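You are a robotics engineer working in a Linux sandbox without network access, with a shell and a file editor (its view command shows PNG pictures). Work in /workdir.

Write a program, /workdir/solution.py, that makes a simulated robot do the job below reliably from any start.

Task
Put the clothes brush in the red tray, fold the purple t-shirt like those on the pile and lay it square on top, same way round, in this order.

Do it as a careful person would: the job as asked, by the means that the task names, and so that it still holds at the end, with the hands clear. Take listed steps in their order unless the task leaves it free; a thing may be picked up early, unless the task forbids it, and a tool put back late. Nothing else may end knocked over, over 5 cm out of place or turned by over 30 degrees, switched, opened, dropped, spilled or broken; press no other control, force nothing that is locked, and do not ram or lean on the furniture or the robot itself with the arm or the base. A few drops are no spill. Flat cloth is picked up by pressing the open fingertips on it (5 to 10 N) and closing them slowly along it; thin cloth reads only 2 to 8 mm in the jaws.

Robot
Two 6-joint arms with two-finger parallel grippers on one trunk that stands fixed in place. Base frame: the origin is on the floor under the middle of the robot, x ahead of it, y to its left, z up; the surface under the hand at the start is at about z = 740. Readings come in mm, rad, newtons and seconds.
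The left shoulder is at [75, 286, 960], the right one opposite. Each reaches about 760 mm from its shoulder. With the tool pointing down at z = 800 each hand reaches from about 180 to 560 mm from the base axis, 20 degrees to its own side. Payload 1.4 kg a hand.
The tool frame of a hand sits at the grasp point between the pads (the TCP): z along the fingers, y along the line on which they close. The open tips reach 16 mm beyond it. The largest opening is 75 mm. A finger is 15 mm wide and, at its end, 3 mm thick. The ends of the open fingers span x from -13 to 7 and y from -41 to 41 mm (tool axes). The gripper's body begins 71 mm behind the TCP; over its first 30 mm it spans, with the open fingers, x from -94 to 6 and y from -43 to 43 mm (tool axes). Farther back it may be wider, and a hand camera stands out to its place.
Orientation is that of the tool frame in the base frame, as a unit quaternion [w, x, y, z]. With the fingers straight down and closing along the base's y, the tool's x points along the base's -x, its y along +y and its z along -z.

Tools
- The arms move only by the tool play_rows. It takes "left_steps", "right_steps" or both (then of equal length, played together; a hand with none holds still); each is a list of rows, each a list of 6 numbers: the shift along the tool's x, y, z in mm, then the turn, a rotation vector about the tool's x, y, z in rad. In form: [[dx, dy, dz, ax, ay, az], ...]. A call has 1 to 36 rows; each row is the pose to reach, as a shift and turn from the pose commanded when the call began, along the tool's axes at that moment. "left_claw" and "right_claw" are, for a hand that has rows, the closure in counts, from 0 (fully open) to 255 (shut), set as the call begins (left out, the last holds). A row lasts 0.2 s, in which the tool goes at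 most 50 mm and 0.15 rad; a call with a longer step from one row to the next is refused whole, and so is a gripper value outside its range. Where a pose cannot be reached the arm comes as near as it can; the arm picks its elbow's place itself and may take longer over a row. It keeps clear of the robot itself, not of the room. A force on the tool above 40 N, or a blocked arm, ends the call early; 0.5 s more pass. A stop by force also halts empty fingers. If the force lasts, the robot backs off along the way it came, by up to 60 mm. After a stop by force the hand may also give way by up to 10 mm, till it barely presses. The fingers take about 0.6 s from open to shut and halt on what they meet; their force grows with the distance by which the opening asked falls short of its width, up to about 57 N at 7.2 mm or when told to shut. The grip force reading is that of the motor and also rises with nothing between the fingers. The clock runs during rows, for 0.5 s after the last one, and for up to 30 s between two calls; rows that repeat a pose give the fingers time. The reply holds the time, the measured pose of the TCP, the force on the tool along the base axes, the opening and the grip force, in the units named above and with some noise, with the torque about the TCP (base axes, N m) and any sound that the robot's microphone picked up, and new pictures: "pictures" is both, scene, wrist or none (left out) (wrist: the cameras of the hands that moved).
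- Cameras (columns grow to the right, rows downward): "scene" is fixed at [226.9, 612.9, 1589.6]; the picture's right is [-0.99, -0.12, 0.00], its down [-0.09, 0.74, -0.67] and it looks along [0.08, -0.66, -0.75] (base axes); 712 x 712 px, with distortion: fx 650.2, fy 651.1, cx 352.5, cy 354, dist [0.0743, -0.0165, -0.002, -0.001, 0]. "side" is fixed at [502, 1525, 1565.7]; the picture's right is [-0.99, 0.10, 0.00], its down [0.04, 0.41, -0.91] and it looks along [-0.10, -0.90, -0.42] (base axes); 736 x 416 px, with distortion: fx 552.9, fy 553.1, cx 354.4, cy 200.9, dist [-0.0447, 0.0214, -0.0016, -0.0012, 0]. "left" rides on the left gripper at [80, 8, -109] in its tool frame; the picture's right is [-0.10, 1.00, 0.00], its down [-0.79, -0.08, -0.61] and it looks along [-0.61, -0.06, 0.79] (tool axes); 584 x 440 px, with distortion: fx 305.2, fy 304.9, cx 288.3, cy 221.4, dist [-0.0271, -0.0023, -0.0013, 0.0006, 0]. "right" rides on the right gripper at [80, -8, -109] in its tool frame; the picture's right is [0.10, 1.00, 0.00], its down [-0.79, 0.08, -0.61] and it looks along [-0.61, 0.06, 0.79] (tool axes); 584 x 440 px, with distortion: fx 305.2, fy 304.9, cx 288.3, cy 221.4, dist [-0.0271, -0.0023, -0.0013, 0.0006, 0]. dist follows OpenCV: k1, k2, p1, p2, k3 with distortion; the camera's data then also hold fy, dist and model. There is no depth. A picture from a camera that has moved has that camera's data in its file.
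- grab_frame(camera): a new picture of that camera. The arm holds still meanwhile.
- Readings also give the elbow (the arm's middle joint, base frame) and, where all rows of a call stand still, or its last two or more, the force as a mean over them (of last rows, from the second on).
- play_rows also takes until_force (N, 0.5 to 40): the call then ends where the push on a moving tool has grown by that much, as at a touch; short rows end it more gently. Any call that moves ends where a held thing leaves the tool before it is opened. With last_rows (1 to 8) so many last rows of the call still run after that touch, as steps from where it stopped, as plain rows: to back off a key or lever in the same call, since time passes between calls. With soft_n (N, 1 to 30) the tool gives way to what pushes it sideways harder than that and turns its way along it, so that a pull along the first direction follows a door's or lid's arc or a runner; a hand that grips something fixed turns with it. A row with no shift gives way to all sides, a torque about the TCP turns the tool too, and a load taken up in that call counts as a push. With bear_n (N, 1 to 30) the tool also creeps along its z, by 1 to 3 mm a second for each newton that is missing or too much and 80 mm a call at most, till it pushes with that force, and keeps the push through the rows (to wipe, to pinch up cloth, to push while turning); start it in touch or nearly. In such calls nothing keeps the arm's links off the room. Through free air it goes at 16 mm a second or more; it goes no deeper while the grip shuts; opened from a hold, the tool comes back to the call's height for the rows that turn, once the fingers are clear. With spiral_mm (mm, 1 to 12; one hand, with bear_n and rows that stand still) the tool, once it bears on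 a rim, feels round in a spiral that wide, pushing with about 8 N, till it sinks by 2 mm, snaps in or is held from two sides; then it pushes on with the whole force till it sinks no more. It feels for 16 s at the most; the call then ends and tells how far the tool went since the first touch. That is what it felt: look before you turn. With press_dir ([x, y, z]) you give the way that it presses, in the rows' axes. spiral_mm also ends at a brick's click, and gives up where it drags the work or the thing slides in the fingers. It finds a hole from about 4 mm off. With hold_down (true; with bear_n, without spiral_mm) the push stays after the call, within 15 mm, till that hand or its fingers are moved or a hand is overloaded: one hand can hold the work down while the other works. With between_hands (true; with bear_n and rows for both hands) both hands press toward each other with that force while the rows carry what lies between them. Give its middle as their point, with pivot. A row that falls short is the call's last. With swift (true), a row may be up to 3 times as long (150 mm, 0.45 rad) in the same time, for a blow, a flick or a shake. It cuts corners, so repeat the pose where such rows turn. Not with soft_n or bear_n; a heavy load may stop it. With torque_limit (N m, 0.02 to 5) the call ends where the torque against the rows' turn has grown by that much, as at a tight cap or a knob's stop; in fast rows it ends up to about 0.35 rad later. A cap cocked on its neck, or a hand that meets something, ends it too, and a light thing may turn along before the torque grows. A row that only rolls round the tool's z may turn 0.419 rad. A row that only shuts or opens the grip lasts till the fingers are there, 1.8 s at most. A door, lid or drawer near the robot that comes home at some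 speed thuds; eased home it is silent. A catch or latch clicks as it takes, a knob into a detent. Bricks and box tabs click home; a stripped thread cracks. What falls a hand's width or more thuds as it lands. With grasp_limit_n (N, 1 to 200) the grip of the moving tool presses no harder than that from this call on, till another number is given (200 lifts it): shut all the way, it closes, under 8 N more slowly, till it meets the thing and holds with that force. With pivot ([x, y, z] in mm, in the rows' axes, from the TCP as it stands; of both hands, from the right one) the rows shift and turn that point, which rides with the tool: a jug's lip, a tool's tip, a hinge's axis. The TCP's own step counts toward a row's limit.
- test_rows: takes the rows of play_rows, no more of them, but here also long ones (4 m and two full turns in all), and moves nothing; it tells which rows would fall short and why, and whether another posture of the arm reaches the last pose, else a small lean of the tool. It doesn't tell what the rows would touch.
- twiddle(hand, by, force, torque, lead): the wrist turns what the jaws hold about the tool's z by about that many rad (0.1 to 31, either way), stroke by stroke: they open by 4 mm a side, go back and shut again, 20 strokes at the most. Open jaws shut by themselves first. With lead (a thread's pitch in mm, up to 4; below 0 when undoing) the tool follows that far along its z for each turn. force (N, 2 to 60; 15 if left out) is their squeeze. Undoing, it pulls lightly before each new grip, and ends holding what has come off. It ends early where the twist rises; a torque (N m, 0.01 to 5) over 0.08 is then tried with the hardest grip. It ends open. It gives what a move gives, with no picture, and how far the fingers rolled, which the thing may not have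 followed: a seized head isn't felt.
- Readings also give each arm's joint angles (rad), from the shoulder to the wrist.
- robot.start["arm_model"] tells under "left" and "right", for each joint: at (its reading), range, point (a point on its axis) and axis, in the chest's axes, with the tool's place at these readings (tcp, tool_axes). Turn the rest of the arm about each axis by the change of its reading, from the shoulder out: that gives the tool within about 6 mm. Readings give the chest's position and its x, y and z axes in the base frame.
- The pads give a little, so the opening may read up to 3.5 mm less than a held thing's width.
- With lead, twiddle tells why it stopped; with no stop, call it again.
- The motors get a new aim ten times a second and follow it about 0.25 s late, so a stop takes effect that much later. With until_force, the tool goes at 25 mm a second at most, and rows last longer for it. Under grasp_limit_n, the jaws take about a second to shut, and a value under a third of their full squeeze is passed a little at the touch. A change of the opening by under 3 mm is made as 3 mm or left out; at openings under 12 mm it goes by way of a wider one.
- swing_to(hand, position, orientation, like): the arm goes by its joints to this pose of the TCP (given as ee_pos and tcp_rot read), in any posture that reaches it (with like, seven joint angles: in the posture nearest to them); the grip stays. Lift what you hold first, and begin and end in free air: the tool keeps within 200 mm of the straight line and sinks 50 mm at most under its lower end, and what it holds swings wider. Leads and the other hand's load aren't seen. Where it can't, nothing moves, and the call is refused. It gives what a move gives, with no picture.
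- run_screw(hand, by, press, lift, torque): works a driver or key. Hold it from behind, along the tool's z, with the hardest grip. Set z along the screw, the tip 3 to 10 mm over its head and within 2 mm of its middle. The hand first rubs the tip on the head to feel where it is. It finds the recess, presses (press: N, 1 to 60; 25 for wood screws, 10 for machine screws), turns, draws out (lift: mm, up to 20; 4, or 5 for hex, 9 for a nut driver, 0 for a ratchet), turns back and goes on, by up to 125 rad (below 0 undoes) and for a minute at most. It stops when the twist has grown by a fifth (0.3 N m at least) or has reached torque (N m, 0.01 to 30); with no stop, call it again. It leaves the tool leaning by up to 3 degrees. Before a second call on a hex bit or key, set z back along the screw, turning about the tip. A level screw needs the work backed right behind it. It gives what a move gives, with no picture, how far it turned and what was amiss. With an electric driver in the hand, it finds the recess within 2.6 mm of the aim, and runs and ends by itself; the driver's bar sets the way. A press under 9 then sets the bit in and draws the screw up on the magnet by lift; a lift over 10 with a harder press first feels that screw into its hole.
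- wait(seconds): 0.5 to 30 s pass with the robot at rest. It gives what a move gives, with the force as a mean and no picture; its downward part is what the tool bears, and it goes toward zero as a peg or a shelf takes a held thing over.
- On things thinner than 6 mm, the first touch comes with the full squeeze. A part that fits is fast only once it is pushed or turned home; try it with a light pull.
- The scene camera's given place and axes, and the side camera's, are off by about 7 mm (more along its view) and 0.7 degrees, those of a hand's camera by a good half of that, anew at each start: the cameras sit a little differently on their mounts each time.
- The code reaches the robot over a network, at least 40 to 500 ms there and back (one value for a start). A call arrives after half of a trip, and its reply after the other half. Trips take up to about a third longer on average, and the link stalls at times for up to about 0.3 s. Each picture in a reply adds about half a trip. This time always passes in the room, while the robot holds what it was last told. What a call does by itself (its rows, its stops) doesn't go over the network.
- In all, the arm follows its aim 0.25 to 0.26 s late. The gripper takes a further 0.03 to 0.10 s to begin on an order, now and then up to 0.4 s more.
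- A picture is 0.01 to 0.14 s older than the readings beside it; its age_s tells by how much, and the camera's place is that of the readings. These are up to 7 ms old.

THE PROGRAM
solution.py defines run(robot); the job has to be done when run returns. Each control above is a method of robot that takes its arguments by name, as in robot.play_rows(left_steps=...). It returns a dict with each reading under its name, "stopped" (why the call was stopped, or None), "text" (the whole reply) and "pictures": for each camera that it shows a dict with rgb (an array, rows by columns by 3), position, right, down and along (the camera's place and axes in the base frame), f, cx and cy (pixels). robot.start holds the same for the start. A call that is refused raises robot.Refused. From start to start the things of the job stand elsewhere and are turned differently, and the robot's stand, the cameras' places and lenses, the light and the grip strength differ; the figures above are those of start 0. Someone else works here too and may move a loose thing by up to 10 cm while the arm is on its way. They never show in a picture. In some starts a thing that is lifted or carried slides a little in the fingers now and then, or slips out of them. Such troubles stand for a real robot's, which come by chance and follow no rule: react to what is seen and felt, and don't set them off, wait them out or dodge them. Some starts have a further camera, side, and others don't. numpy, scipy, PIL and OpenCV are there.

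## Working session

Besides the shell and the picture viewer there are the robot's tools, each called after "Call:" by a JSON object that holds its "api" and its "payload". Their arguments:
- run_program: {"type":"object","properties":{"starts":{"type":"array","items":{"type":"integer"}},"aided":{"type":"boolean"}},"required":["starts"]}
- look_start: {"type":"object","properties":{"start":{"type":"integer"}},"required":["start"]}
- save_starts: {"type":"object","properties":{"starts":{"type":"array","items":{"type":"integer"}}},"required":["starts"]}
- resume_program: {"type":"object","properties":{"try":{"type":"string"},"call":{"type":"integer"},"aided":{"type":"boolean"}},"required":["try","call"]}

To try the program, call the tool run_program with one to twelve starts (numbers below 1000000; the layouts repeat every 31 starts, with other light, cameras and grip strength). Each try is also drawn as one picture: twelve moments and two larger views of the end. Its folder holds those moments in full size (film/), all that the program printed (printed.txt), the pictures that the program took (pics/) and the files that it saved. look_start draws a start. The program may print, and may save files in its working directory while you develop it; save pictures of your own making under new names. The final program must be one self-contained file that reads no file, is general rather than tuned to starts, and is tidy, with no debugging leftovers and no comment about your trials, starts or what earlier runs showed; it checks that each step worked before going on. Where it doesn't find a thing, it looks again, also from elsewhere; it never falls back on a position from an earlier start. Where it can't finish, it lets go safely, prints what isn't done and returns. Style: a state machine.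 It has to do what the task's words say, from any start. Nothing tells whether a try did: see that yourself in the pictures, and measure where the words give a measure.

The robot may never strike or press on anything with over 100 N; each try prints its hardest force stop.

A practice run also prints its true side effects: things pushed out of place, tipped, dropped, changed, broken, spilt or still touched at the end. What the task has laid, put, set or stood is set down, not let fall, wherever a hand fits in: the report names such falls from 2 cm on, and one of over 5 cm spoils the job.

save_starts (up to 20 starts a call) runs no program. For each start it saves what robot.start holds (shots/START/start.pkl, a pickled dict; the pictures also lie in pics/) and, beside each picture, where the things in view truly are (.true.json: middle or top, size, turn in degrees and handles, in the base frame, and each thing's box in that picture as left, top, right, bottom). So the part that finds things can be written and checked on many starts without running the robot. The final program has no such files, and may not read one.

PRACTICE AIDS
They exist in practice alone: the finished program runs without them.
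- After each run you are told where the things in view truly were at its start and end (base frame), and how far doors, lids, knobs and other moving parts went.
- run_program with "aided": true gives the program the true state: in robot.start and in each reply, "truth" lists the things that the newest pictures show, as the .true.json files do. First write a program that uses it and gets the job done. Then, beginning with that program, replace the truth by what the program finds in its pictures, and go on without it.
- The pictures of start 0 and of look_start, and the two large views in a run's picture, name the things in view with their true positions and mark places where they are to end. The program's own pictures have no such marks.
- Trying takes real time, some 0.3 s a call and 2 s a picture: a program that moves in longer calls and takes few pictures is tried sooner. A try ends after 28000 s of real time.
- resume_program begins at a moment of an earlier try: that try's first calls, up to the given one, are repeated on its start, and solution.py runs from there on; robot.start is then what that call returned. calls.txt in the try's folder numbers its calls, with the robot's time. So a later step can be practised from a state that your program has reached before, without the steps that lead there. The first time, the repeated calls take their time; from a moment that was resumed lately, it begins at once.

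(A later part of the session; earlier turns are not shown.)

```bash
cd /workdir; cat src/1_geometry.py src/2_sight.py
```

```text
"""Put the brush in the tray, fold the t-shirt and lay it square on the pile.

Lengths are in mm and angles in degrees, in the robot's base frame.
A pose is (position, rotation matrix) of a TCP; a spot is (x, y, heading) on the table.
"""
import itertools
import re
from collections import Counter

import cv2
import numpy as np
from scipy.optimize import least_squares
from scipy.spatial import cKDTree
from scipy.spatial.transform import Rotation

HANDS = ("left", "right")
SIDE = {"left": 1, "right": -1}
ARM_BASE = {"left": np.array([60.0, 300.0]), "right": np.array([60.0, -300.0])}
DOWN = np.diag([-1.0, 1.0, -1.0])
UP = np.array([0.0, 0.0, 1.0])
TIP = np.array([0.0, 0.0, 16.0])
WRIST = np.array([-44.1, 0.0, -166.4])
HAND_CAMERA = np.array([80.0, 0.0, -109.0])
HAND_BODY = np.array([(x, y, z) for x in (6.0, -44, -94) for y in (-43, 0, 43) for z in (-71, -101)])

TABLE = 740.0
CLOTH = TABLE + 2
BRUSH_TOP = TABLE + 34
TRAY_FLOOR = TABLE + 4
PILE_TOP = TABLE + 41
PILE_LENGTH, PILE_WIDTH = 244.0, 215.0


class Trouble(Exception):
    """A step did not go as it should."""


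# ---------------------------------------------------------------- geometry

def turn(axis, angle):
    c, s = np.cos(np.radians(angle)), np.sin(np.radians(angle))
    return np.array({"x": [[1, 0, 0], [0, c, -s], [0, s, c]],
                     "y": [[c, 0, s], [0, 1, 0], [-s, 0, c]],
                     "z": [[c, -s, 0], [s, c, 0], [0, 0, 1]]}[axis])


def facing(heading, lean=0.0, roll=0.0):
    """Fingers down and closing across the heading, leaning ahead and rolled to the left."""
    return turn("z", heading) @ turn("x", roll) @ turn("y", -lean) @ DOWN


def bearing(vector):
    return float(np.degrees(np.arctan2(vector[1], vector[0])))


def azimuth(hand, point):
    return bearing(np.asarray(point)[:2] - ARM_BASE[hand])


def nearest_axis(heading, wanted):
    """Of a line's two headings, the one nearer to the wanted heading."""
    return wanted + (heading - wanted + 90) % 180 - 90


def at(spot, ahead=0.0, left=0.0):
    return spot[:2] + turn("z", spot[2])[:2, :2] @ [ahead, left]


def local(spot, points):
    return (np.asarray(points)[..., :2] - spot[:2]) @ turn("z", spot[2])[:2, :2]


def apart(a, b):
    return float(np.hypot(a[0] - b[0], a[1] - b[1]))


def tip_of(pose):
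    return pose[0] + pose[1] @ TIP


def tips_at(point, height, rotation):
    """The pose with the finger ends over a point and their lowest edge at a height."""
    return np.r_[point[:2], height + 7 * abs(rotation[2, 0])] - rotation @ TIP, rotation


def moved(pose, shift):
    return pose[0] + shift, pose[1]


def posture(hand, pose):
    """The arm at a pose: its leeway, and the places of its joints from the base to the wrist."""
    position, rotation = pose
    fingers = rotation[:, 2]
    wrist = position + rotation @ WRIST
    outward, across, _ = turn("z", azimuth(hand, wrist)).T
    link = fingers - across * (fingers @ across)
    link /= np.linalg.norm(link)
    root = np.r_[ARM_BASE[hand], 960] + 20 * outward
    line = wrist - 73.9 * link - root
    upper, fore, span = 264.0, 252.2, np.linalg.norm(line)
    elbow = np.arccos(np.clip((upper ** 2 + fore ** 2 - span ** 2) / (2 * upper * fore), -1, 1))
    rise = np.arctan2(line[2], line @ outward) + np.arccos(
        np.clip((upper ** 2 + span ** 2 - fore ** 2) / (2 * upper * span), -1, 1))
    shoulder, bend = np.pi / 2 - rise, elbow - 0.2402
    pitch = rise + bend - np.pi - np.arctan2(link[2], link @ outward)
    sway = np.arcsin(np.clip(fingers @ across, -1, 1))
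    hinge = np.cross(link, across)
    twist = np.arctan2(np.cross(hinge, rotation[:, 0]) @ fingers, -hinge @ rotation[:, 0])
    limits = (2.059 - shoulder, shoulder + 1.536, bend - 0.035, 3.054 - bend,
              1.536 - abs(pitch), 1.536 - abs(sway), 2.059 - abs(twist))
    joints = [root - 100 * UP, root, root + upper * (np.cos(rise) * outward + np.sin(rise) * UP),
              root + line, wrist]
    return min((upper + fore - span) / 3, np.degrees(min(limits))), joints


def wrist_axes(hand, pose):
    """The axes of the wrist's three joints at a pose, as columns."""
    fingers = pose[1][:, 2]
    across = turn("z", azimuth(hand, pose[0] + pose[1] @ WRIST))[:, 1]
    hinge = np.cross(fingers, across)
    return np.c_[across, hinge / np.linalg.norm(hinge), fingers]


def leeway(hand, pose, lifts=(0,)):
    """How far a pose lies inside the arm's range: degrees to a joint limit or spare reach / 3."""
    return min(posture(hand, moved(pose, lift * UP))[0] for lift in lifts)


def sight_clearance(eye, targets, hand, pose):
    """How far the lines of sight to the targets pass from the arm and the hand's body."""
    joints = posture(hand, pose)[1]
    links = np.concatenate([np.linspace(a, b, 7) for a, b in zip(joints, joints[1:])])
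    body = pose[0] + np.r_[HAND_BODY, [HAND_CAMERA, (40, 0, -115)]] @ pose[1].T
    lines = np.atleast_2d(targets) - eye
    lines /= np.linalg.norm(lines, axis=1, keepdims=True)
    gaps = [np.linalg.norm(np.cross(points[:, None] - eye, lines), axis=2).min(0) for points in (links, body)]
    return np.minimum(gaps[0] - 55, gaps[1] - 25)


def over_pile(pile, points, margin):
    return np.all(abs(local(pile, points)) < np.array([PILE_LENGTH, PILE_WIDTH]) / 2 + margin, axis=-1)


def hand_clear(pose, pile):
    """Whether the hand's body and camera stay off the table and the pile."""
    points = pose[0] + np.r_[HAND_BODY, [HAND_CAMERA]] @ pose[1].T
    points[-1, 2] -= 16
    return bool(np.all(points[:, 2] > np.where(over_pile(pile, points, 20), PILE_TOP + 10, TABLE + 16)))


# ---------------------------------------------------------------- sight

PURPLE, RED, WOOD = 43.0, -4.0, -57.0
WORK_AREA = np.array([[150.0, -780.0], [900.0, 640.0]])


def prism(length, width, corner, heights):
    """Vertices of an upright block with rounded corners."""
    ring = [np.array([np.sign(c) * (length / 2 - corner), np.sign(s) * (width / 2 - corner)])
            + corner * np.array([c, s])
            for c, s in ((np.cos(a), np.sin(a)) for a in np.radians(np.arange(11.25, 360, 22.5)))]
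    return np.array([[*point, z] for z in heights for point in ring])


BRUSH = prism(130, 44, 20, (TABLE + 15, BRUSH_TOP + 1))
TRAY = prism(190, 110, 0, (TABLE, TABLE + 28))
PILE = prism(227, 201, 38, (TABLE + 8, PILE_TOP - 3)) @ turn("z", 1.5) + (-1.6, -0.7, 0)
STACK = prism(234, 210, 34, (TABLE + 8, PILE_TOP + 28))
FINGERS = np.array([(x, side * y, z) for xs, y, z in (((6, -6), 2, 16), ((7, -34), 11, -29))
                    for x in xs for side in (1, -1)], float)
NECK = 484.0
HALF_SHIRT = [(0, 182), (293, 183), (279, 219), (378, 280), (388, 273), (460, 146),
              (490, 74), (502, 59), (488, 38), (NECK, 0)]
STRIP_WIDTH = 180.0
HALF_STRIP = [(0, STRIP_WIDTH / 2 - 4), (470, STRIP_WIDTH / 2 + 4)] + HALF_SHIRT[-4:]


def garment(left, right):
    """A flat outline from its two halves, each given from the hem to the neck."""
    return np.array([(u, v, CLOTH) for u, v in left] + [(u, -v, CLOTH) for u, v in right[-2::-1]])


SHIRT = garment(HALF_SHIRT, HALF_SHIRT)
ONE_SIDE_FOLDED = {1: garment(HALF_STRIP, HALF_SHIRT), -1: garment(HALF_SHIRT, HALF_STRIP)}
STRIP = garment(HALF_STRIP, HALF_STRIP)


def evenly(polygon):
    """Points 4 mm apart along a polygon's edge."""
    ring = np.r_[polygon, polygon[:1]]
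    run = np.r_[0, np.cumsum(np.linalg.norm(np.diff(ring, axis=0), axis=1))]
    marks = np.arange(0, min(run[-1], 8000), 4.0)
    return np.c_[np.interp(marks, run, ring[:, 0]), np.interp(marks, run, ring[:, 1])]


def gaps_to(polygon, points):
    """Distance of each point from the edge of a polygon."""
    edges = np.roll(polygon, -1, axis=0) - polygon
    offsets = points[:, None] - polygon
    share = np.clip((offsets * edges).sum(2) / ((edges ** 2).sum(1) + 1e-9), 0, 1)
    return np.linalg.norm(offsets - share[..., None] * edges, axis=2).min(1)


class View:
    """A picture with its camera, corrected by a shift (mm) and a rotation vector (rad)."""

    def __init__(self, picture, correction):
        self.picture = picture
        self.eye = np.asarray(picture["position"]) + correction[:3]
        self.axes = Rotation.from_rotvec(correction[3:]).apply(
            np.array([picture["right"], picture["down"], picture["along"]]))
        self.lens = np.array([[picture["f"], 0, picture["cx"]],
                              [0, picture.get("fy", picture["f"]), picture["cy"]], [0, 0, 1.0]])
        self.distortion = np.asarray(picture.get("dist", np.zeros(5)), float)
        self.tint = None

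    def pixels(self, points):
        seen = (np.reshape(points, (-1, 3)) - self.eye) @ self.axes.T
        flat = cv2.projectPoints(seen, np.zeros(3), np.zeros(3), self.lens, self.distortion)[0]
        return flat.reshape(*np.shape(points)[:-1], 2)

    def onto(self, pixels, height):
        """Where the rays through these pixels meet a level plane."""
        flat = cv2.undistortPoints(np.reshape(pixels, (-1, 1, 2)).astype(float),
                                   self.lens, self.distortion)[:, 0]
        rays = np.c_[flat, np.ones(len(flat))] @ self.axes
        return self.eye[:2] + rays[:, :2] * (height - self.eye[2]) / np.minimum(rays[:, 2:], -1e-3)

    def sample(self, layer, points):
        where = self.pixels(points).astype(np.float32)
        return cv2.remap(layer, where[..., 0], where[..., 1], cv2.INTER_LINEAR)

    def strength(self, hue):
        """How strongly each pixel has this hue, taking the table's colour as grey."""
        if self.tint is None:
            light = np.log(cv2.GaussianBlur(self.picture["rgb"].astype(np.float32), (0, 0), 0.7) + 6)
            light[..., ::2] -= light[..., 1:2]
            grid = np.stack(np.meshgrid(np.arange(200, 800, 15.0), np.arange(-650, 550, 15.0), TABLE), -1)
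            table = self.sample(light, grid[:, :, 0]).reshape(-1, 3)
            table = table[table[:, 1] > 1]
            grey = np.median(table[table[:, 1] > np.median(table[:, 1])], axis=0)
            self.tint = (light - grey)[..., ::2]
        axes = turn("z", hue)[:2, :2].astype(np.float32)
        along, aside = np.moveaxis(self.tint @ axes, -1, 0)
        return along * (abs(aside) < 0.4 * along)

    def outlines(self, hue, height):
        """The outlines of this hue in the work area, as points 4 mm apart at a height."""
        mask = (self.strength(hue) > 0.22).astype(np.uint8)
        mask = cv2.morphologyEx(mask, cv2.MORPH_OPEN, np.ones((3, 3), np.uint8))
        mask = cv2.resize(mask, None, fx=2, fy=2, interpolation=cv2.INTER_NEAREST)
        found = []
        for contour in cv2.findContours(mask, cv2.RETR_EXTERNAL, cv2.CHAIN_APPROX_NONE)[0]:
            if len(contour) < 100:
                continue
            points = self.onto(contour[:, 0] / 2 - 0.25, height)
            points = cv2.blur(np.r_[points[-4:], points, points[:4]], (1, 9))[4:-4]
            middle = points.mean(0)
            if np.all(middle > WORK_AREA[0]) and np.all(middle < WORK_AREA[1]):
                found.append(evenly(points))
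        return found

    def silhouette(self, shape, spot, height):
        """The outline that a shape at a spot shows, cast onto a level plane."""
        points = shape @ turn("z", spot[2]).T + [spot[0], spot[1], 0]
        scale = (self.eye[2] - height) / (self.eye[2] - points[:, 2:])
        cast = self.eye[:2] + (points[:, :2] - self.eye[:2]) * scale
        if np.ptp(shape[:, 2]) == 0:
            return cast
        return cast[cv2.convexHull(cast.astype(np.float32), returnPoints=False)[:, 0]]

    def in_frame(self, points, height):
        where = self.pixels(np.c_[points, np.full(len(points), height)])
        return np.all((where > 3) & (where < np.array(self.picture["rgb"].shape[1::-1]) - 4), axis=1)

    def match(self, shape, outline, height, guess):
        """Fit a shape to an outline; gives the spot and the share of its edge that bears it out."""
        spot = np.asarray(guess, float)
        soft = not any(shape is crisp for crisp in (BRUSH, TRAY, SHIRT))
        for slack in (15.0, 7.0 if soft and shape is not PILE else 3.0):
            spot = spot + least_squares(
                lambda step: gaps_to(self.silhouette(shape, spot + step, height), outline), np.zeros(3),
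                loss="cauchy", f_scale=slack, xtol=1e-2, ftol=1e-3, max_nfev=25).x
        edge = evenly(self.silhouette(shape, spot, height))
        shown = edge[self.in_frame(edge, height)]
        met = cKDTree(outline).query(shown)[0] < (12 if soft else 7)
        return spot, met.sum() / max(len(shown), 0.55 * len(edge))

    def find(self, shape, hue, need, hint=None):
        """The spot of a thing of known shape and hue, or None if too little of its edge shows."""
        height = shape[:, 2].mean()
        full = cv2.contourArea(cv2.convexHull(shape[:, :2].astype(np.float32)))
        best = None
        for outline in self.outlines(hue, height):
            moments = cv2.moments(outline.astype(np.float32))
            guesses = [] if hint is None or cKDTree(outline).query(hint[:2])[0] > 250 else [hint]
            whole = self.in_frame(outline, height)
            if 0.3 * full < moments["m00"] < 2.2 * full:
                middle = np.array([moments["m10"], moments["m01"]]) / moments["m00"]
                heading = bearing((moments["mu20"] - moments["mu02"], 2 * moments["mu11"])) / 2
                guess = np.r_[middle - 0.8 * shape[:, :2].mean(0), 0 if hue == PURPLE else heading]
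                guesses.append(guess)
                if not whole.all():
                    guesses.append(guess + np.r_[0.5 * (outline[~whole].mean(0) - middle), 0])
            for guess in guesses if whole.sum() > 20 else ():
                spot, share = self.match(shape, outline[whole], height, guess)
                if share > need:
                    best, need = spot, share
        return best

    def cloth_edges(self):
        """Points on the edges of all purple cloth, as if it lay flat on the table."""
        outlines = [points[self.in_frame(points, CLOTH)] for points in self.outlines(PURPLE, CLOTH)]
        return np.concatenate(outlines or [np.zeros((0, 2))])

    def measure_open_side(self, shirt, side):
        """The shirt's spot from the collar and the side that still lies flat."""
        edge = self.cloth_edges()
        near = gaps_to(self.silhouette(SHIRT, shirt, CLOTH), edge) < 40
        edge = edge[near & (side * local(shirt, edge)[:, 1] > -30)]
        if len(edge) < 100:
            return shirt
        spot = self.match(SHIRT, edge, CLOTH, shirt)[0]
        return np.r_[at(shirt, 0, local(shirt, spot)[1]), spot[2]]

    def measure_strip(self, strip):
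        """The folded strip's spot and mean width, from its two flanks and its two ends."""
        edge = self.cloth_edges()
        half_thickness = 4 + np.clip(local(strip, edge)[:, :1], 0, NECK) / 60
        u, v = local(strip, edge + (self.eye[:2] - edge) * half_thickness / (self.eye[2] - CLOTH)).T
        flanks = []
        for side in (1, -1):
            flank = abs(side * v - STRIP_WIDTH / 2) < 36
            bands = {mark: side * v[flank & (abs(u - mark) < 15)] for mark in range(35, 440, 25)}
            marks = [(mark, side * np.percentile(band, 25)) for mark, band in bands.items() if len(band) > 3]
            if len(marks) < 5:
                return strip, STRIP_WIDTH
            flanks.append(np.polyfit(*np.transpose(marks), 1))
        slope, aside = np.mean(flanks, axis=0)
        ends = [u[(abs(u - end) < 25) & (abs(v) < half)] - end for end, half in ((0, 70), (NECK, 30))]
        ahead = np.mean([np.median(end) for end in ends if len(end) > 8] or [0])
        return (np.r_[at(strip, ahead, aside), strip[2] + bearing((1, slope))],
                np.polyval(flanks[0] - flanks[1], NECK / 2))

    def overhang(self, shape, spot):
        """How far purple cloth shows beyond a shape at a spot."""
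        height = shape[:, 2].mean()
        edge = self.silhouette(shape, spot, height).astype(np.float32)
        return max((-cv2.pointPolygonTest(edge, (float(x), float(y)), True)
                    for outline in self.outlines(PURPLE, height) for x, y in outline), default=np.inf)

    def shows_shift(self, earlier, shape, hue, spot):
        """Whether the thing's hue shows near its spot where an earlier view had none."""
        height, ticks = shape[:, 2].mean(), np.arange(-260.0, 261.0, 4)
        middle = at(spot, *shape[:, :2].mean(0))
        grid = np.stack(np.meshgrid(middle[0] + ticks, middle[1] + ticks, height), -1)[:, :, 0]
        before = cv2.dilate(earlier.sample(earlier.strength(hue), grid), np.ones((5, 5), np.uint8))
        new = (self.sample(self.strength(hue), grid) > 0.3) & (before < 0.2)
        points = grid[cv2.erode(new.astype(np.uint8), np.ones((2, 2), np.uint8)) > 0][:, :2]
        edge = self.silhouette(shape, spot, height).astype(np.float32)
        outside = [-cv2.pointPolygonTest(edge, (float(x), float(y)), True) for x, y in points]
        return sum(6 < gap < 110 for gap in outside) > 12

    def turn_about(self, pivot, shirt):
        """The rotation vector by which a hand's camera is truly turned, from the flat shirt's edge; or None."""
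        edge = self.silhouette(SHIRT, shirt, CLOTH)
        seen = self.cloth_edges()
        seen = seen[gaps_to(edge, seen) < 60][::2]
        if len(seen) < 100:
            return None
        pixels = self.pixels(np.c_[seen, np.full(len(seen), CLOTH)])
        spread = np.r_[np.full(3, 6.0), np.full(3, np.radians(2.5))]

        def misfit(values):
            shift, rotation = np.split(values * spread, 2)
            view = View(self.picture, np.r_[shift + np.cross(rotation, self.eye - pivot), rotation])
            return np.r_[3 * values, gaps_to(edge, view.onto(pixels, CLOTH))]

        values = np.zeros(6)
        for slack in (20, 8, 3):
            values = least_squares(misfit, values, loss="cauchy", f_scale=slack).x
        return (values * spread)[3:] if np.sum(misfit(values)[6:] < 4) > 100 and max(abs(values)) < 5 else None

    def find_fingertips(self, pose):
        """The pixel of the shut fingers' end in front of the shirt, or None."""
        tip, search, size = tip_of(pose), 38, 17
        sight = (tip - self.eye) / np.linalg.norm(tip - self.eye)
        across = np.cross(sight, UP) / np.linalg.norm(np.cross(sight, UP))
        plane = np.array([across, np.cross(sight, across)])
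        ticks = np.arange(-search - size, search + size + 1.0)
        purple = self.sample(self.strength(PURPLE), tip + np.stack(np.meshgrid(ticks, ticks), -1) @ plane)
        wedge = np.zeros((2 * size + 1,) * 2, np.float32)
        corners = (FINGERS - TIP) @ pose[1].T @ plane.T + size
        cv2.fillConvexPoly(wedge, cv2.convexHull(np.round(corners * 16).astype(np.int32)), 1.0, shift=4)
        if np.mean(purple > 0.3) < 0.2:
            return None
        cover = np.clip((0.9 - purple / np.median(purple[purple > 0.3])) / 0.35, 0, 1).astype(np.float32)
        misfit = cv2.matchTemplate(cover, cv2.GaussianBlur(wedge, (0, 0), 1.5), cv2.TM_SQDIFF) / wedge.size
        least, _, where, _ = cv2.minMaxLoc(misfit)
        return self.pixels(tip + (np.array(where) - search) @ plane) if least < 0.04 else None


def showing_pose(hand, point, eye):
    """A pose with the fingertips on the cloth, turned so that the camera sees them."""
    def merit(option):
        pose = option[0]
        return min(sight_clearance(eye, tip_of(pose), hand, pose)[0], 45) - option[1]

    options = [(tips_at(point, CLOTH, facing(azimuth(hand, point) + swing, lean, roll)),
                0.3 * (abs(lean) + abs(roll)) + 0.03 * abs(swing))
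               for swing, lean, roll in itertools.product((-60, -30, 0, 30, 60), (-15, 0, 15, 30), (-24, -12, 0, 12, 24))]
    return max((option for option in options if leeway(hand, option[0], (-15, 80)) > 6
                and (option[0][0] + option[0][1] @ HAND_CAMERA)[0] > 200), key=merit)[0]


def hem_viewpoint(hand, shirt):
    """A pose from which the hand's camera sees the whole hem and both flanks of the flat shirt."""
    poses = [tips_at(at(shirt, 40, SIDE[hand] * v), TABLE + 140, facing(SIDE[hand] * 17, -10))
             for v in range(-60, 100, 12)]
    return next((pose for pose in poses if leeway(hand, pose) > 4), poses[-1])


def reconcile(touches):
    """The camera's correction and each hand's level offset that best explain where fingertips were seen."""
    spread = np.r_[np.full(3, 6.0), np.full(3, np.radians(0.45)), np.full(4, 3.0)]

    def unpack(values):
        values = values * spread
        return values[:6], dict(zip(HANDS, values[6:].reshape(2, 2)))

    def misfit(values):
        correction, offsets = unpack(values)
        gaps = [View(picture, correction).onto(pixel, CLOTH + 4)[0] - tip[:2] - offsets[hand]
                for hand, picture, pixel, tip in touches]
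        return np.r_[values, np.ravel(gaps) / 2.5]

    return unpack(least_squares(misfit, np.zeros(10), loss="soft_l1", f_scale=2).x)
```

```bash
cd /workdir; cat src/3_motion.py src/4_brush.py src/5_cloth.py
```

```text
# ---------------------------------------------------------------- motion

OPEN, SHUT = 0, 255
ROW_SHIFT, ROW_TURN, ROWS_PER_CALL = 49.0, 0.147, 36


def claw_for(opening):
    return int(np.clip(round((75 - opening) * 255 / 75), OPEN, SHUT))


def parking_pose(hand, eye):
    """A pose out to the hand's own side that hides the least of the table from the camera."""
    table = np.array([(x, y, TABLE) for x in range(190, 780, 50) for y in range(-600, 500, 50)])
    poses = [(np.r_[at(np.r_[ARM_BASE[hand], SIDE[hand] * heading], radius), 920], facing(SIDE[hand] * heading, 10))
             for heading, radius in ((85, 270), (100, 270), (115, 400), (130, 420))]
    return min(poses, key=lambda pose: np.sum(sight_clearance(eye, table, hand, pose) < 0))


def drawn_back(hand, pose):
    """A pose above the given one and nearer to the arm's base, to come in from."""
    return moved(pose, turn("z", azimuth(hand, pose[0])) @ (-35, 0, 105))


def pressed(hand, pose, depth):
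    """The aim that presses the fingertips straight down at a pose, though the soft arm gives way outward."""
    give = 0.33 * turn("z", azimuth(hand, pose[0]))[:2, 0] + 0.38 * pose[1][:2, 2]
    return moved(pose, -depth * np.r_[give, 1])


def between(start, end, share):
    rotation = Rotation.from_matrix(start[1].T @ end[1]).as_rotvec() * share
    return start[0] + (end[0] - start[0]) * share, start[1] @ Rotation.from_rotvec(rotation).as_matrix()


def around(hand, start, end, share):
    """Like between, but on an arc round the arm's base."""
    base = np.r_[ARM_BASE[hand], 0]
    angles = [azimuth(hand, pose[0]) for pose in (start, end)]
    ends = [(turn("z", -a) @ (p - base), turn("z", -a) @ r) for a, (p, r) in zip(angles, (start, end))]
    position, rotation = between(*ends, share)
    swing = turn("z", angles[0] + (angles[1] - angles[0]) * share)
    return base + swing @ position, swing @ rotation


def strides(start, end, step):
    angle = np.arccos(np.clip((np.trace(start[1].T @ end[1]) - 1) / 2, -1, 1))
    return max(np.linalg.norm(end[0] - start[0]) / step, angle / ROW_TURN)


class Arms:
    """Takes the hands through poses. A way maps each moving hand to a list of poses."""

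    def __init__(self, robot):
        self.robot = robot
        self.reply = robot.start
        self.offset = {hand: np.zeros(3) for hand in HANDS}
        self.wrist_error = {hand: np.zeros(3) for hand in HANDS}
        self.aim = {hand: self.pose(hand) for hand in HANDS}
        self.goal = dict(self.aim)
        self.lag = {hand: np.zeros(3) for hand in HANDS}
        self.claw = {hand: OPEN for hand in HANDS}
        self.astray = set()
        eye = np.asarray(robot.start["pictures"]["scene"]["position"])
        self.parking = {hand: parking_pose(hand, eye) for hand in HANDS}

    def pose(self, hand):
        w, x, y, z = self.reply[hand + "_tcp_rot"]
        return self.reply[hand + "_ee_pos"] + self.offset[hand], Rotation.from_quat([x, y, z, w]).as_matrix()

    def correct(self, hand, shift):
        """The hand truly lies by this shift from where it was believed to be."""
        self.offset[hand] = self.offset[hand] + shift
        self.aim[hand], self.goal[hand] = moved(self.aim[hand], shift), moved(self.goal[hand], shift)

    def levelled(self, hand, pose, depth):
        """The pose turned about the finger ends so that both bear alike, pressed down by a depth."""
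        error = wrist_axes(hand, pose) @ (self.wrist_error[hand] - (np.radians(0.05 * depth), 0, 0))
        axis = np.cross(pose[1][:, 1], UP)
        rotation = Rotation.from_rotvec(-axis * (axis @ error)).as_matrix() @ pose[1]
        return tip_of(pose) - rotation @ TIP, rotation

    def opening(self, hand):
        return self.reply[hand + "_gripper_width"]

    def miss(self, hand):
        return tip_of(self.goal[hand]) - tip_of(self.pose(hand))

    def steps(self, way):
        """Rows for play_rows: shifts and turns from the commanded pose, in its axes."""
        rows = {}
        for hand, poses in way.items():
            origin, axes = self.aim[hand]
            rows[hand + "_steps"] = [np.r_[axes.T @ (p - origin), Rotation.from_matrix(axes.T @ r).as_rotvec()]
                                     .tolist() for p, r in poses]
        return rows

    def play(self, way, claw=None, **options):
        if claw is not None:
            options.update({hand + "_claw": claw for hand in way})
            self.claw.update({hand: claw for hand in way})
        self.reply = self.robot.play_rows(**self.steps(way), **options)
        short = re.search(r"out of reach[^(]*\(row (\d+):.*short by ([\d.]+) mm", self.reply["text"])
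        for hand, poses in way.items():
            self.aim[hand] = poses[int(short[1]) - 1 if short else -1]
            if self.reply["stopped"] or short and float(short[2]) > 15:
                self.aim[hand] = self.pose(hand)
        if self.reply["stopped"] or short:
            self.astray.update(way)
        if self.reply["stopped"]:
            raise Trouble(f"the move was stopped: {self.reply['stopped']}")
        return not short

    def move(self, way, step=ROW_SHIFT, hold=0, claw=None, arc=False, **options):
        """Go through the way's poses, all hands in step; False if a pose was out of reach."""
        rows = {hand: [self.aim[hand]] for hand in way}
        for poses in zip(*way.values()):
            legs = {hand: (rows[hand][-1], moved(pose, self.lag[hand])) for hand, pose in zip(way, poses)}
            count = max(1, int(np.ceil(max(strides(*leg, step) for leg in legs.values()))))
            while True:
                shares = np.arange(1, count + 1) / count
                new = {hand: [around(hand, *leg, s) if arc else between(*leg, s) for s in shares]
                       for hand, leg in legs.items()}
                excess = max(strides(a, b, step) for hand in way
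                             for a, b in zip([rows[hand][-1]] + new[hand], new[hand]))
                if excess <= 1.001:
                    break
                count += 1
            for hand in way:
                rows[hand] += new[hand]
        rows = {hand: poses[1:] + poses[-1:] * hold for hand, poses in rows.items()}
        self.goal.update({hand: poses[-1] for hand, poses in way.items()})
        total = len(next(iter(rows.values())))
        return all(self.play({hand: poses[first:first + ROWS_PER_CALL] for hand, poses in rows.items()},
                             claw, **options) for first in range(0, total, ROWS_PER_CALL))

    def travel(self, way, **options):
        """A long move through free air."""
        for hand in way:
            self.lag[hand] = np.zeros(3)
        return self.move(way, arc=True, **options)

    def shift(self, hands, shift, **options):
        return self.move({hand: [moved(self.goal[hand], shift)] for hand in hands}, **options)

    def allow_for_lag(self, hands, share=(1, 1, 1)):
        """The soft joints rest off their aim: from now on, aim beyond by as much."""
        for hand in hands:
            self.lag[hand] = np.clip(self.lag[hand] + self.miss(hand) * share, -25, 25)

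    def settle(self, hand, direction, tolerance):
        """Make up what the hand lacks of its goal along a direction."""
        lack = self.miss(hand) @ direction
        if abs(lack) > tolerance:
            self.lag[hand] = self.lag[hand] + lack * direction
            self.shift([hand], 0)

    def feel_down(self, hand, pose):
        """Lower the fingertips until they rest; gives how far below the pose that is."""
        for depth in (2, 14, 26):
            self.move({hand: [pressed(hand, pose, depth)]}, step=12)
            if self.miss(hand)[2] < -8.5:
                break
        return pose[0][2] - self.pose(hand)[0][2]

    def grip(self, hands, claw, **options):
        self.play({hand: [self.aim[hand]] for hand in hands}, claw, **options)

    def park(self, hands=HANDS):
        """Take the hands out of the camera's way; there, a lost command is set anew."""
        way = {hand: [self.parking[hand]] for hand in hands if apart(self.aim[hand][0], self.parking[hand][0]) > 20}
        if way:
            self.travel(way)
        for hand in sorted(self.astray.intersection(hands)):
            position, rotation = self.parking[hand]
            x, y, z, w = Rotation.from_matrix(rotation).as_quat()
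            self.reply = self.robot.swing_to(hand=hand, position=(position - self.offset[hand]).tolist(),
                                             orientation=[w, x, y, z])
            self.aim[hand] = self.goal[hand] = self.parking[hand]
            self.astray.discard(hand)


# ---------------------------------------------------------------- plans for the brush

GRASP_HEIGHT = BRUSH_TOP - 7


def upright_grasp(brush):
    """The left hand's pose straight over the brush's middle, if it reaches there."""
    pose = np.r_[brush[:2], GRASP_HEIGHT + 2], facing(nearest_axis(brush[2], azimuth("left", brush)))
    return pose if leeway("left", pose, (0, 55)) > 3 else None


def leaning_grasp(brush, pile):
    """The right hand's plainest grasp as (pose, lean), or None.

    To reach farther it leans along the brush, takes it nearer to its end, comes a little
    askew so that the jaws turn it, and rolls.
    """
    outward = azimuth("right", brush)
    axis = np.r_[brush[:2], nearest_axis(brush[2], outward)]
    sense = np.sign(axis[2] - outward)
    options = itertools.product(range(0, 49, 4), (0, 15, 28, 36, 45), (0, 8, 16, 24), (0, 5, 10))
    for lean, offset, skew, roll in sorted(options, key=lambda o: np.dot(o, (0.15, 0.2, 0.4, 1))):
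        if offset + 0.42 * skew > 46:
            continue
        pose = (np.r_[at(axis, -offset), GRASP_HEIGHT + 0.4 * roll],
                facing(axis[2] - sense * skew, lean, -sense * roll))
        if leeway("right", pose, (0, 55)) > 3 and hand_clear(pose, pile):
            return pose, lean
    return None


def relay_pose(shirt, lean):
    """Where the right hand sets the brush on the flat shirt, in the left hand's reach."""
    poses = [(np.array([x, y, GRASP_HEIGHT + 2]), facing(heading, lean))
             for x in (360, 390) for y in (20, 50) for heading in (10, 25)
             if abs(local(shirt, (x, y))[1]) < 150]
    if not poses:
        raise Trouble("there is no place to pass the brush on")
    return max(poses, key=lambda pose: leeway("right", pose, (0, 60)))


def hook_stroke(brush, pile):
    """The right hand's two poses that pull the brush's nearer end round from behind, or None."""
    outward = azimuth("right", brush)
    axis = np.r_[brush[:2], nearest_axis(brush[2], outward + 15)]
    sense = np.sign(axis[2] - outward)
    inward = -turn("z", outward + 0.5 * nearest_axis(axis[2] + 90 - outward, 0))[:, 0]
    for margin, length, offset, height, lean, twist in itertools.product(
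            (3, 0), (66, 50, 34), (32, 44), (14, 20), range(30, 75, 3), (60, -60, 80, -80, 100, -100)):
        start = tips_at(at(axis, -offset, -sense * 36), TABLE + height, facing(outward, lean) @ turn("z", twist))
        if (all(hand_clear(moved(start, share * length * inward), pile) for share in (1, 0.5, 0))
                and leeway("right", start, (0, 45)) > margin):
            return start, moved(start, length * inward)
    return None


# ---------------------------------------------------------------- plans for the shirt and the pile

HEM_PINCH, SHOULDER_PINCH = (26.0, 76.0), (442.0, 88.0)
CREASE_ROLL = 3.0
NEAREST_HEM = 184.0
STRIP_MIDDLE = 20.0
FLAP_DRAG = 20.0
SLEEVE_TRACK = ((75, 105), (220, 205), (105, 75), (30, 11), (0, 2))
HEM_TRACK = ((60, 62), (190, 125), (100, 66), (30, 11), (0, 2))
MIDDLE_FOLD, MIDDLE_INSET, MIDDLE_DEPTH, MIDDLE_SPREAD = 252.0, 30.0, 28.0, 4.0
GATHERED = 37.0
LAY_INSET, LAY_DRAG, LAY_PITCH, LAY_RISE = 22.0, 10.0, 20.0, 15.0
LAY_LEAN = {"left": 36.0, "right": 20.0}


def far_pose(hand, point, height, least_lean=0):
    """The hand at the shirt's shoulder, leaning outward no more than its reach needs."""
    for lean in range(least_lean, 80, 2):
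        pose = tips_at(point, height, facing(azimuth(hand, point), lean))
        if leeway(hand, pose) > 5:
            return pose
    raise Trouble("the shirt's shoulder is out of reach")


def near_pose(hand, point, height):
    """The hand at the hem, leaning away from the robot and, when high, from the other arm."""
    roll = -SIDE[hand] * np.clip(0.3 * (height - CLOTH), 0, 20)
    return tips_at(point, height, turn("x", roll) @ facing(SIDE[hand] * 17, -14))


def side_fold(shirt, side, middle, first):
    """The poses to pinch one side's crease, and the ways to lift it and to lay it down.

    Lifted by its crease, the side hangs down; moving outward again lays it under the body.
    The shirt ends with its middle line at y = middle. The first crease is made farther in,
    since the second fold rolls it outward.
    """
    tracks = []
    for (u, v), marks in ((SHOULDER_PINCH, SLEEVE_TRACK), (HEM_PINCH, HEM_TRACK)):
        v += -CREASE_ROLL if first else CREASE_ROLL
        x, y = at(shirt, u, side * v)
        x, end = max(x, NEAREST_HEM + 24), middle + side * (v - 8)
        tracks.append(np.array([(x, y, 0), (x, y - side * 5, 25)]
                               + [(x, end - side * inward, height) for inward, height in marks]))
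    shoulder, hem = tracks
    gaps = (shoulder - hem) ** 2
    hem[:, 0] = shoulder[:, 0] - np.sqrt(gaps[0].sum() - gaps[:, 1:].sum(1))
    far, near = HANDS[::side]
    poses = {far: [far_pose(far, point, CLOTH + point[2], 36 if point[2] else 0) for point in shoulder],
             near: [near_pose(near, point, CLOTH + point[2]) for point in hem]}
    return ({hand: poses[hand][0] for hand in poses}, {hand: poses[hand][:4] for hand in poses},
            {hand: poses[hand][4:] for hand in poses})


def across(spot, u, half_span, height, pitch=0.0):
    """Both hands side by side on a line across a spot, closing along it."""
    return {hand: tips_at(at(spot, u, SIDE[hand] * half_span), height,
                          turn("z", spot[2]) @ turn("y", -pitch) @ facing(-SIDE[hand] * 90, LAY_LEAN[hand]))
            for hand in HANDS}


def through(*stations):
    """A way through stations that each give a pose for every hand."""
    return {hand: [station[hand] for station in stations] for hand in stations[0]}


def lay_stations(pile, half_span):
    """From hanging over the pile's far edge to lying with the fold on its near edge."""
    hanging = MIDDLE_FOLD - GATHERED
    end = -PILE_LENGTH / 2 + LAY_INSET
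    top = end + hanging + LAY_DRAG
    return [across(pile, u, half_span, PILE_TOP + height, pitch) for u, height, pitch in (
        (top, hanging + LAY_RISE, 45), (top - 35, hanging - 10, 42), (end + 50, 65, 25), (end, 20, LAY_PITCH))]


def course(start, end):
    """Spots on the arc along which the pile slides sideways from start to end."""
    swing = end[2] - start[2]
    steps = [turn("z", swing * share) @ np.r_[end[:2] - start[:2], swing] / 8
             for share in (np.arange(8) + 0.5) / 8 - 0.5]
    return start + np.cumsum([np.zeros(3)] + steps, axis=0)


def slip_of(start, end):
    """The angle between the pile's sideways direction and the way that it has to go."""
    return nearest_axis(bearing(end - start) - (start[2] + end[2]) / 2 - 90, 0)


def steerable(start, end):
    return abs(slip_of(start, end)) < 22 and abs(end[2] - start[2]) < np.degrees(apart(start, end) / 300)


def laying_leeway(pile):
    stations = lay_stations(pile, STRIP_WIDTH / 2 - MIDDLE_INSET)
    return min(leeway(hand, pose) for station in (stations[0], stations[-1]) for hand, pose in station.items())


def laying_spot(pile, strip):
    """The spot right of the strip, of those the pile can be slid to, that both hands reach best."""
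    def merit(spot):
        return (min(laying_leeway(spot), 14) - 0.12 * abs(spot[2] - pile[2]) - 0.01 * slip_of(pile, spot) ** 2
                - 0.5 * max(0, 358 - spot[0]))

    beside = min(at(strip, u, -(STRIP_WIDTH + PILE_WIDTH) / 2 - 28)[1] for u in (50, 320))
    spots = [np.array([x, beside - 2 * abs(heading), heading])
             for x in range(330, 450, 8) for heading in range(-18, 25, 3)]
    return max([pile] + [spot for spot in spots if steerable(pile, spot)], key=merit)


def push_stroke(start, end, leans):
    """The right hand's poses that slide the pile with the flat of its open fingers, lean by lean."""
    side = -np.sign(local(start, end)[1])
    ahead = -side * PILE_WIDTH / 2 * np.tan(np.radians(np.clip(slip_of(start, end), -20, 20)))
    for lean in leans:
        def pose(spot, gap):
            point = at(spot, ahead, side * (PILE_WIDTH / 2 + 7 + gap + 31 * np.tan(np.radians(max(lean, 0)))))
            return tips_at(point, TABLE, facing(spot[2] + side * 90, lean))

        stroke = [pose(start, 30)] + [pose(spot, 0) for spot in course(start, end)] + [pose(end, 30)]
        if min(leeway("right", stroke[k], (0, 70)) for k in (0, -1)) > 3:
            return stroke
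    raise Trouble("the pile's flank is out of reach")
```

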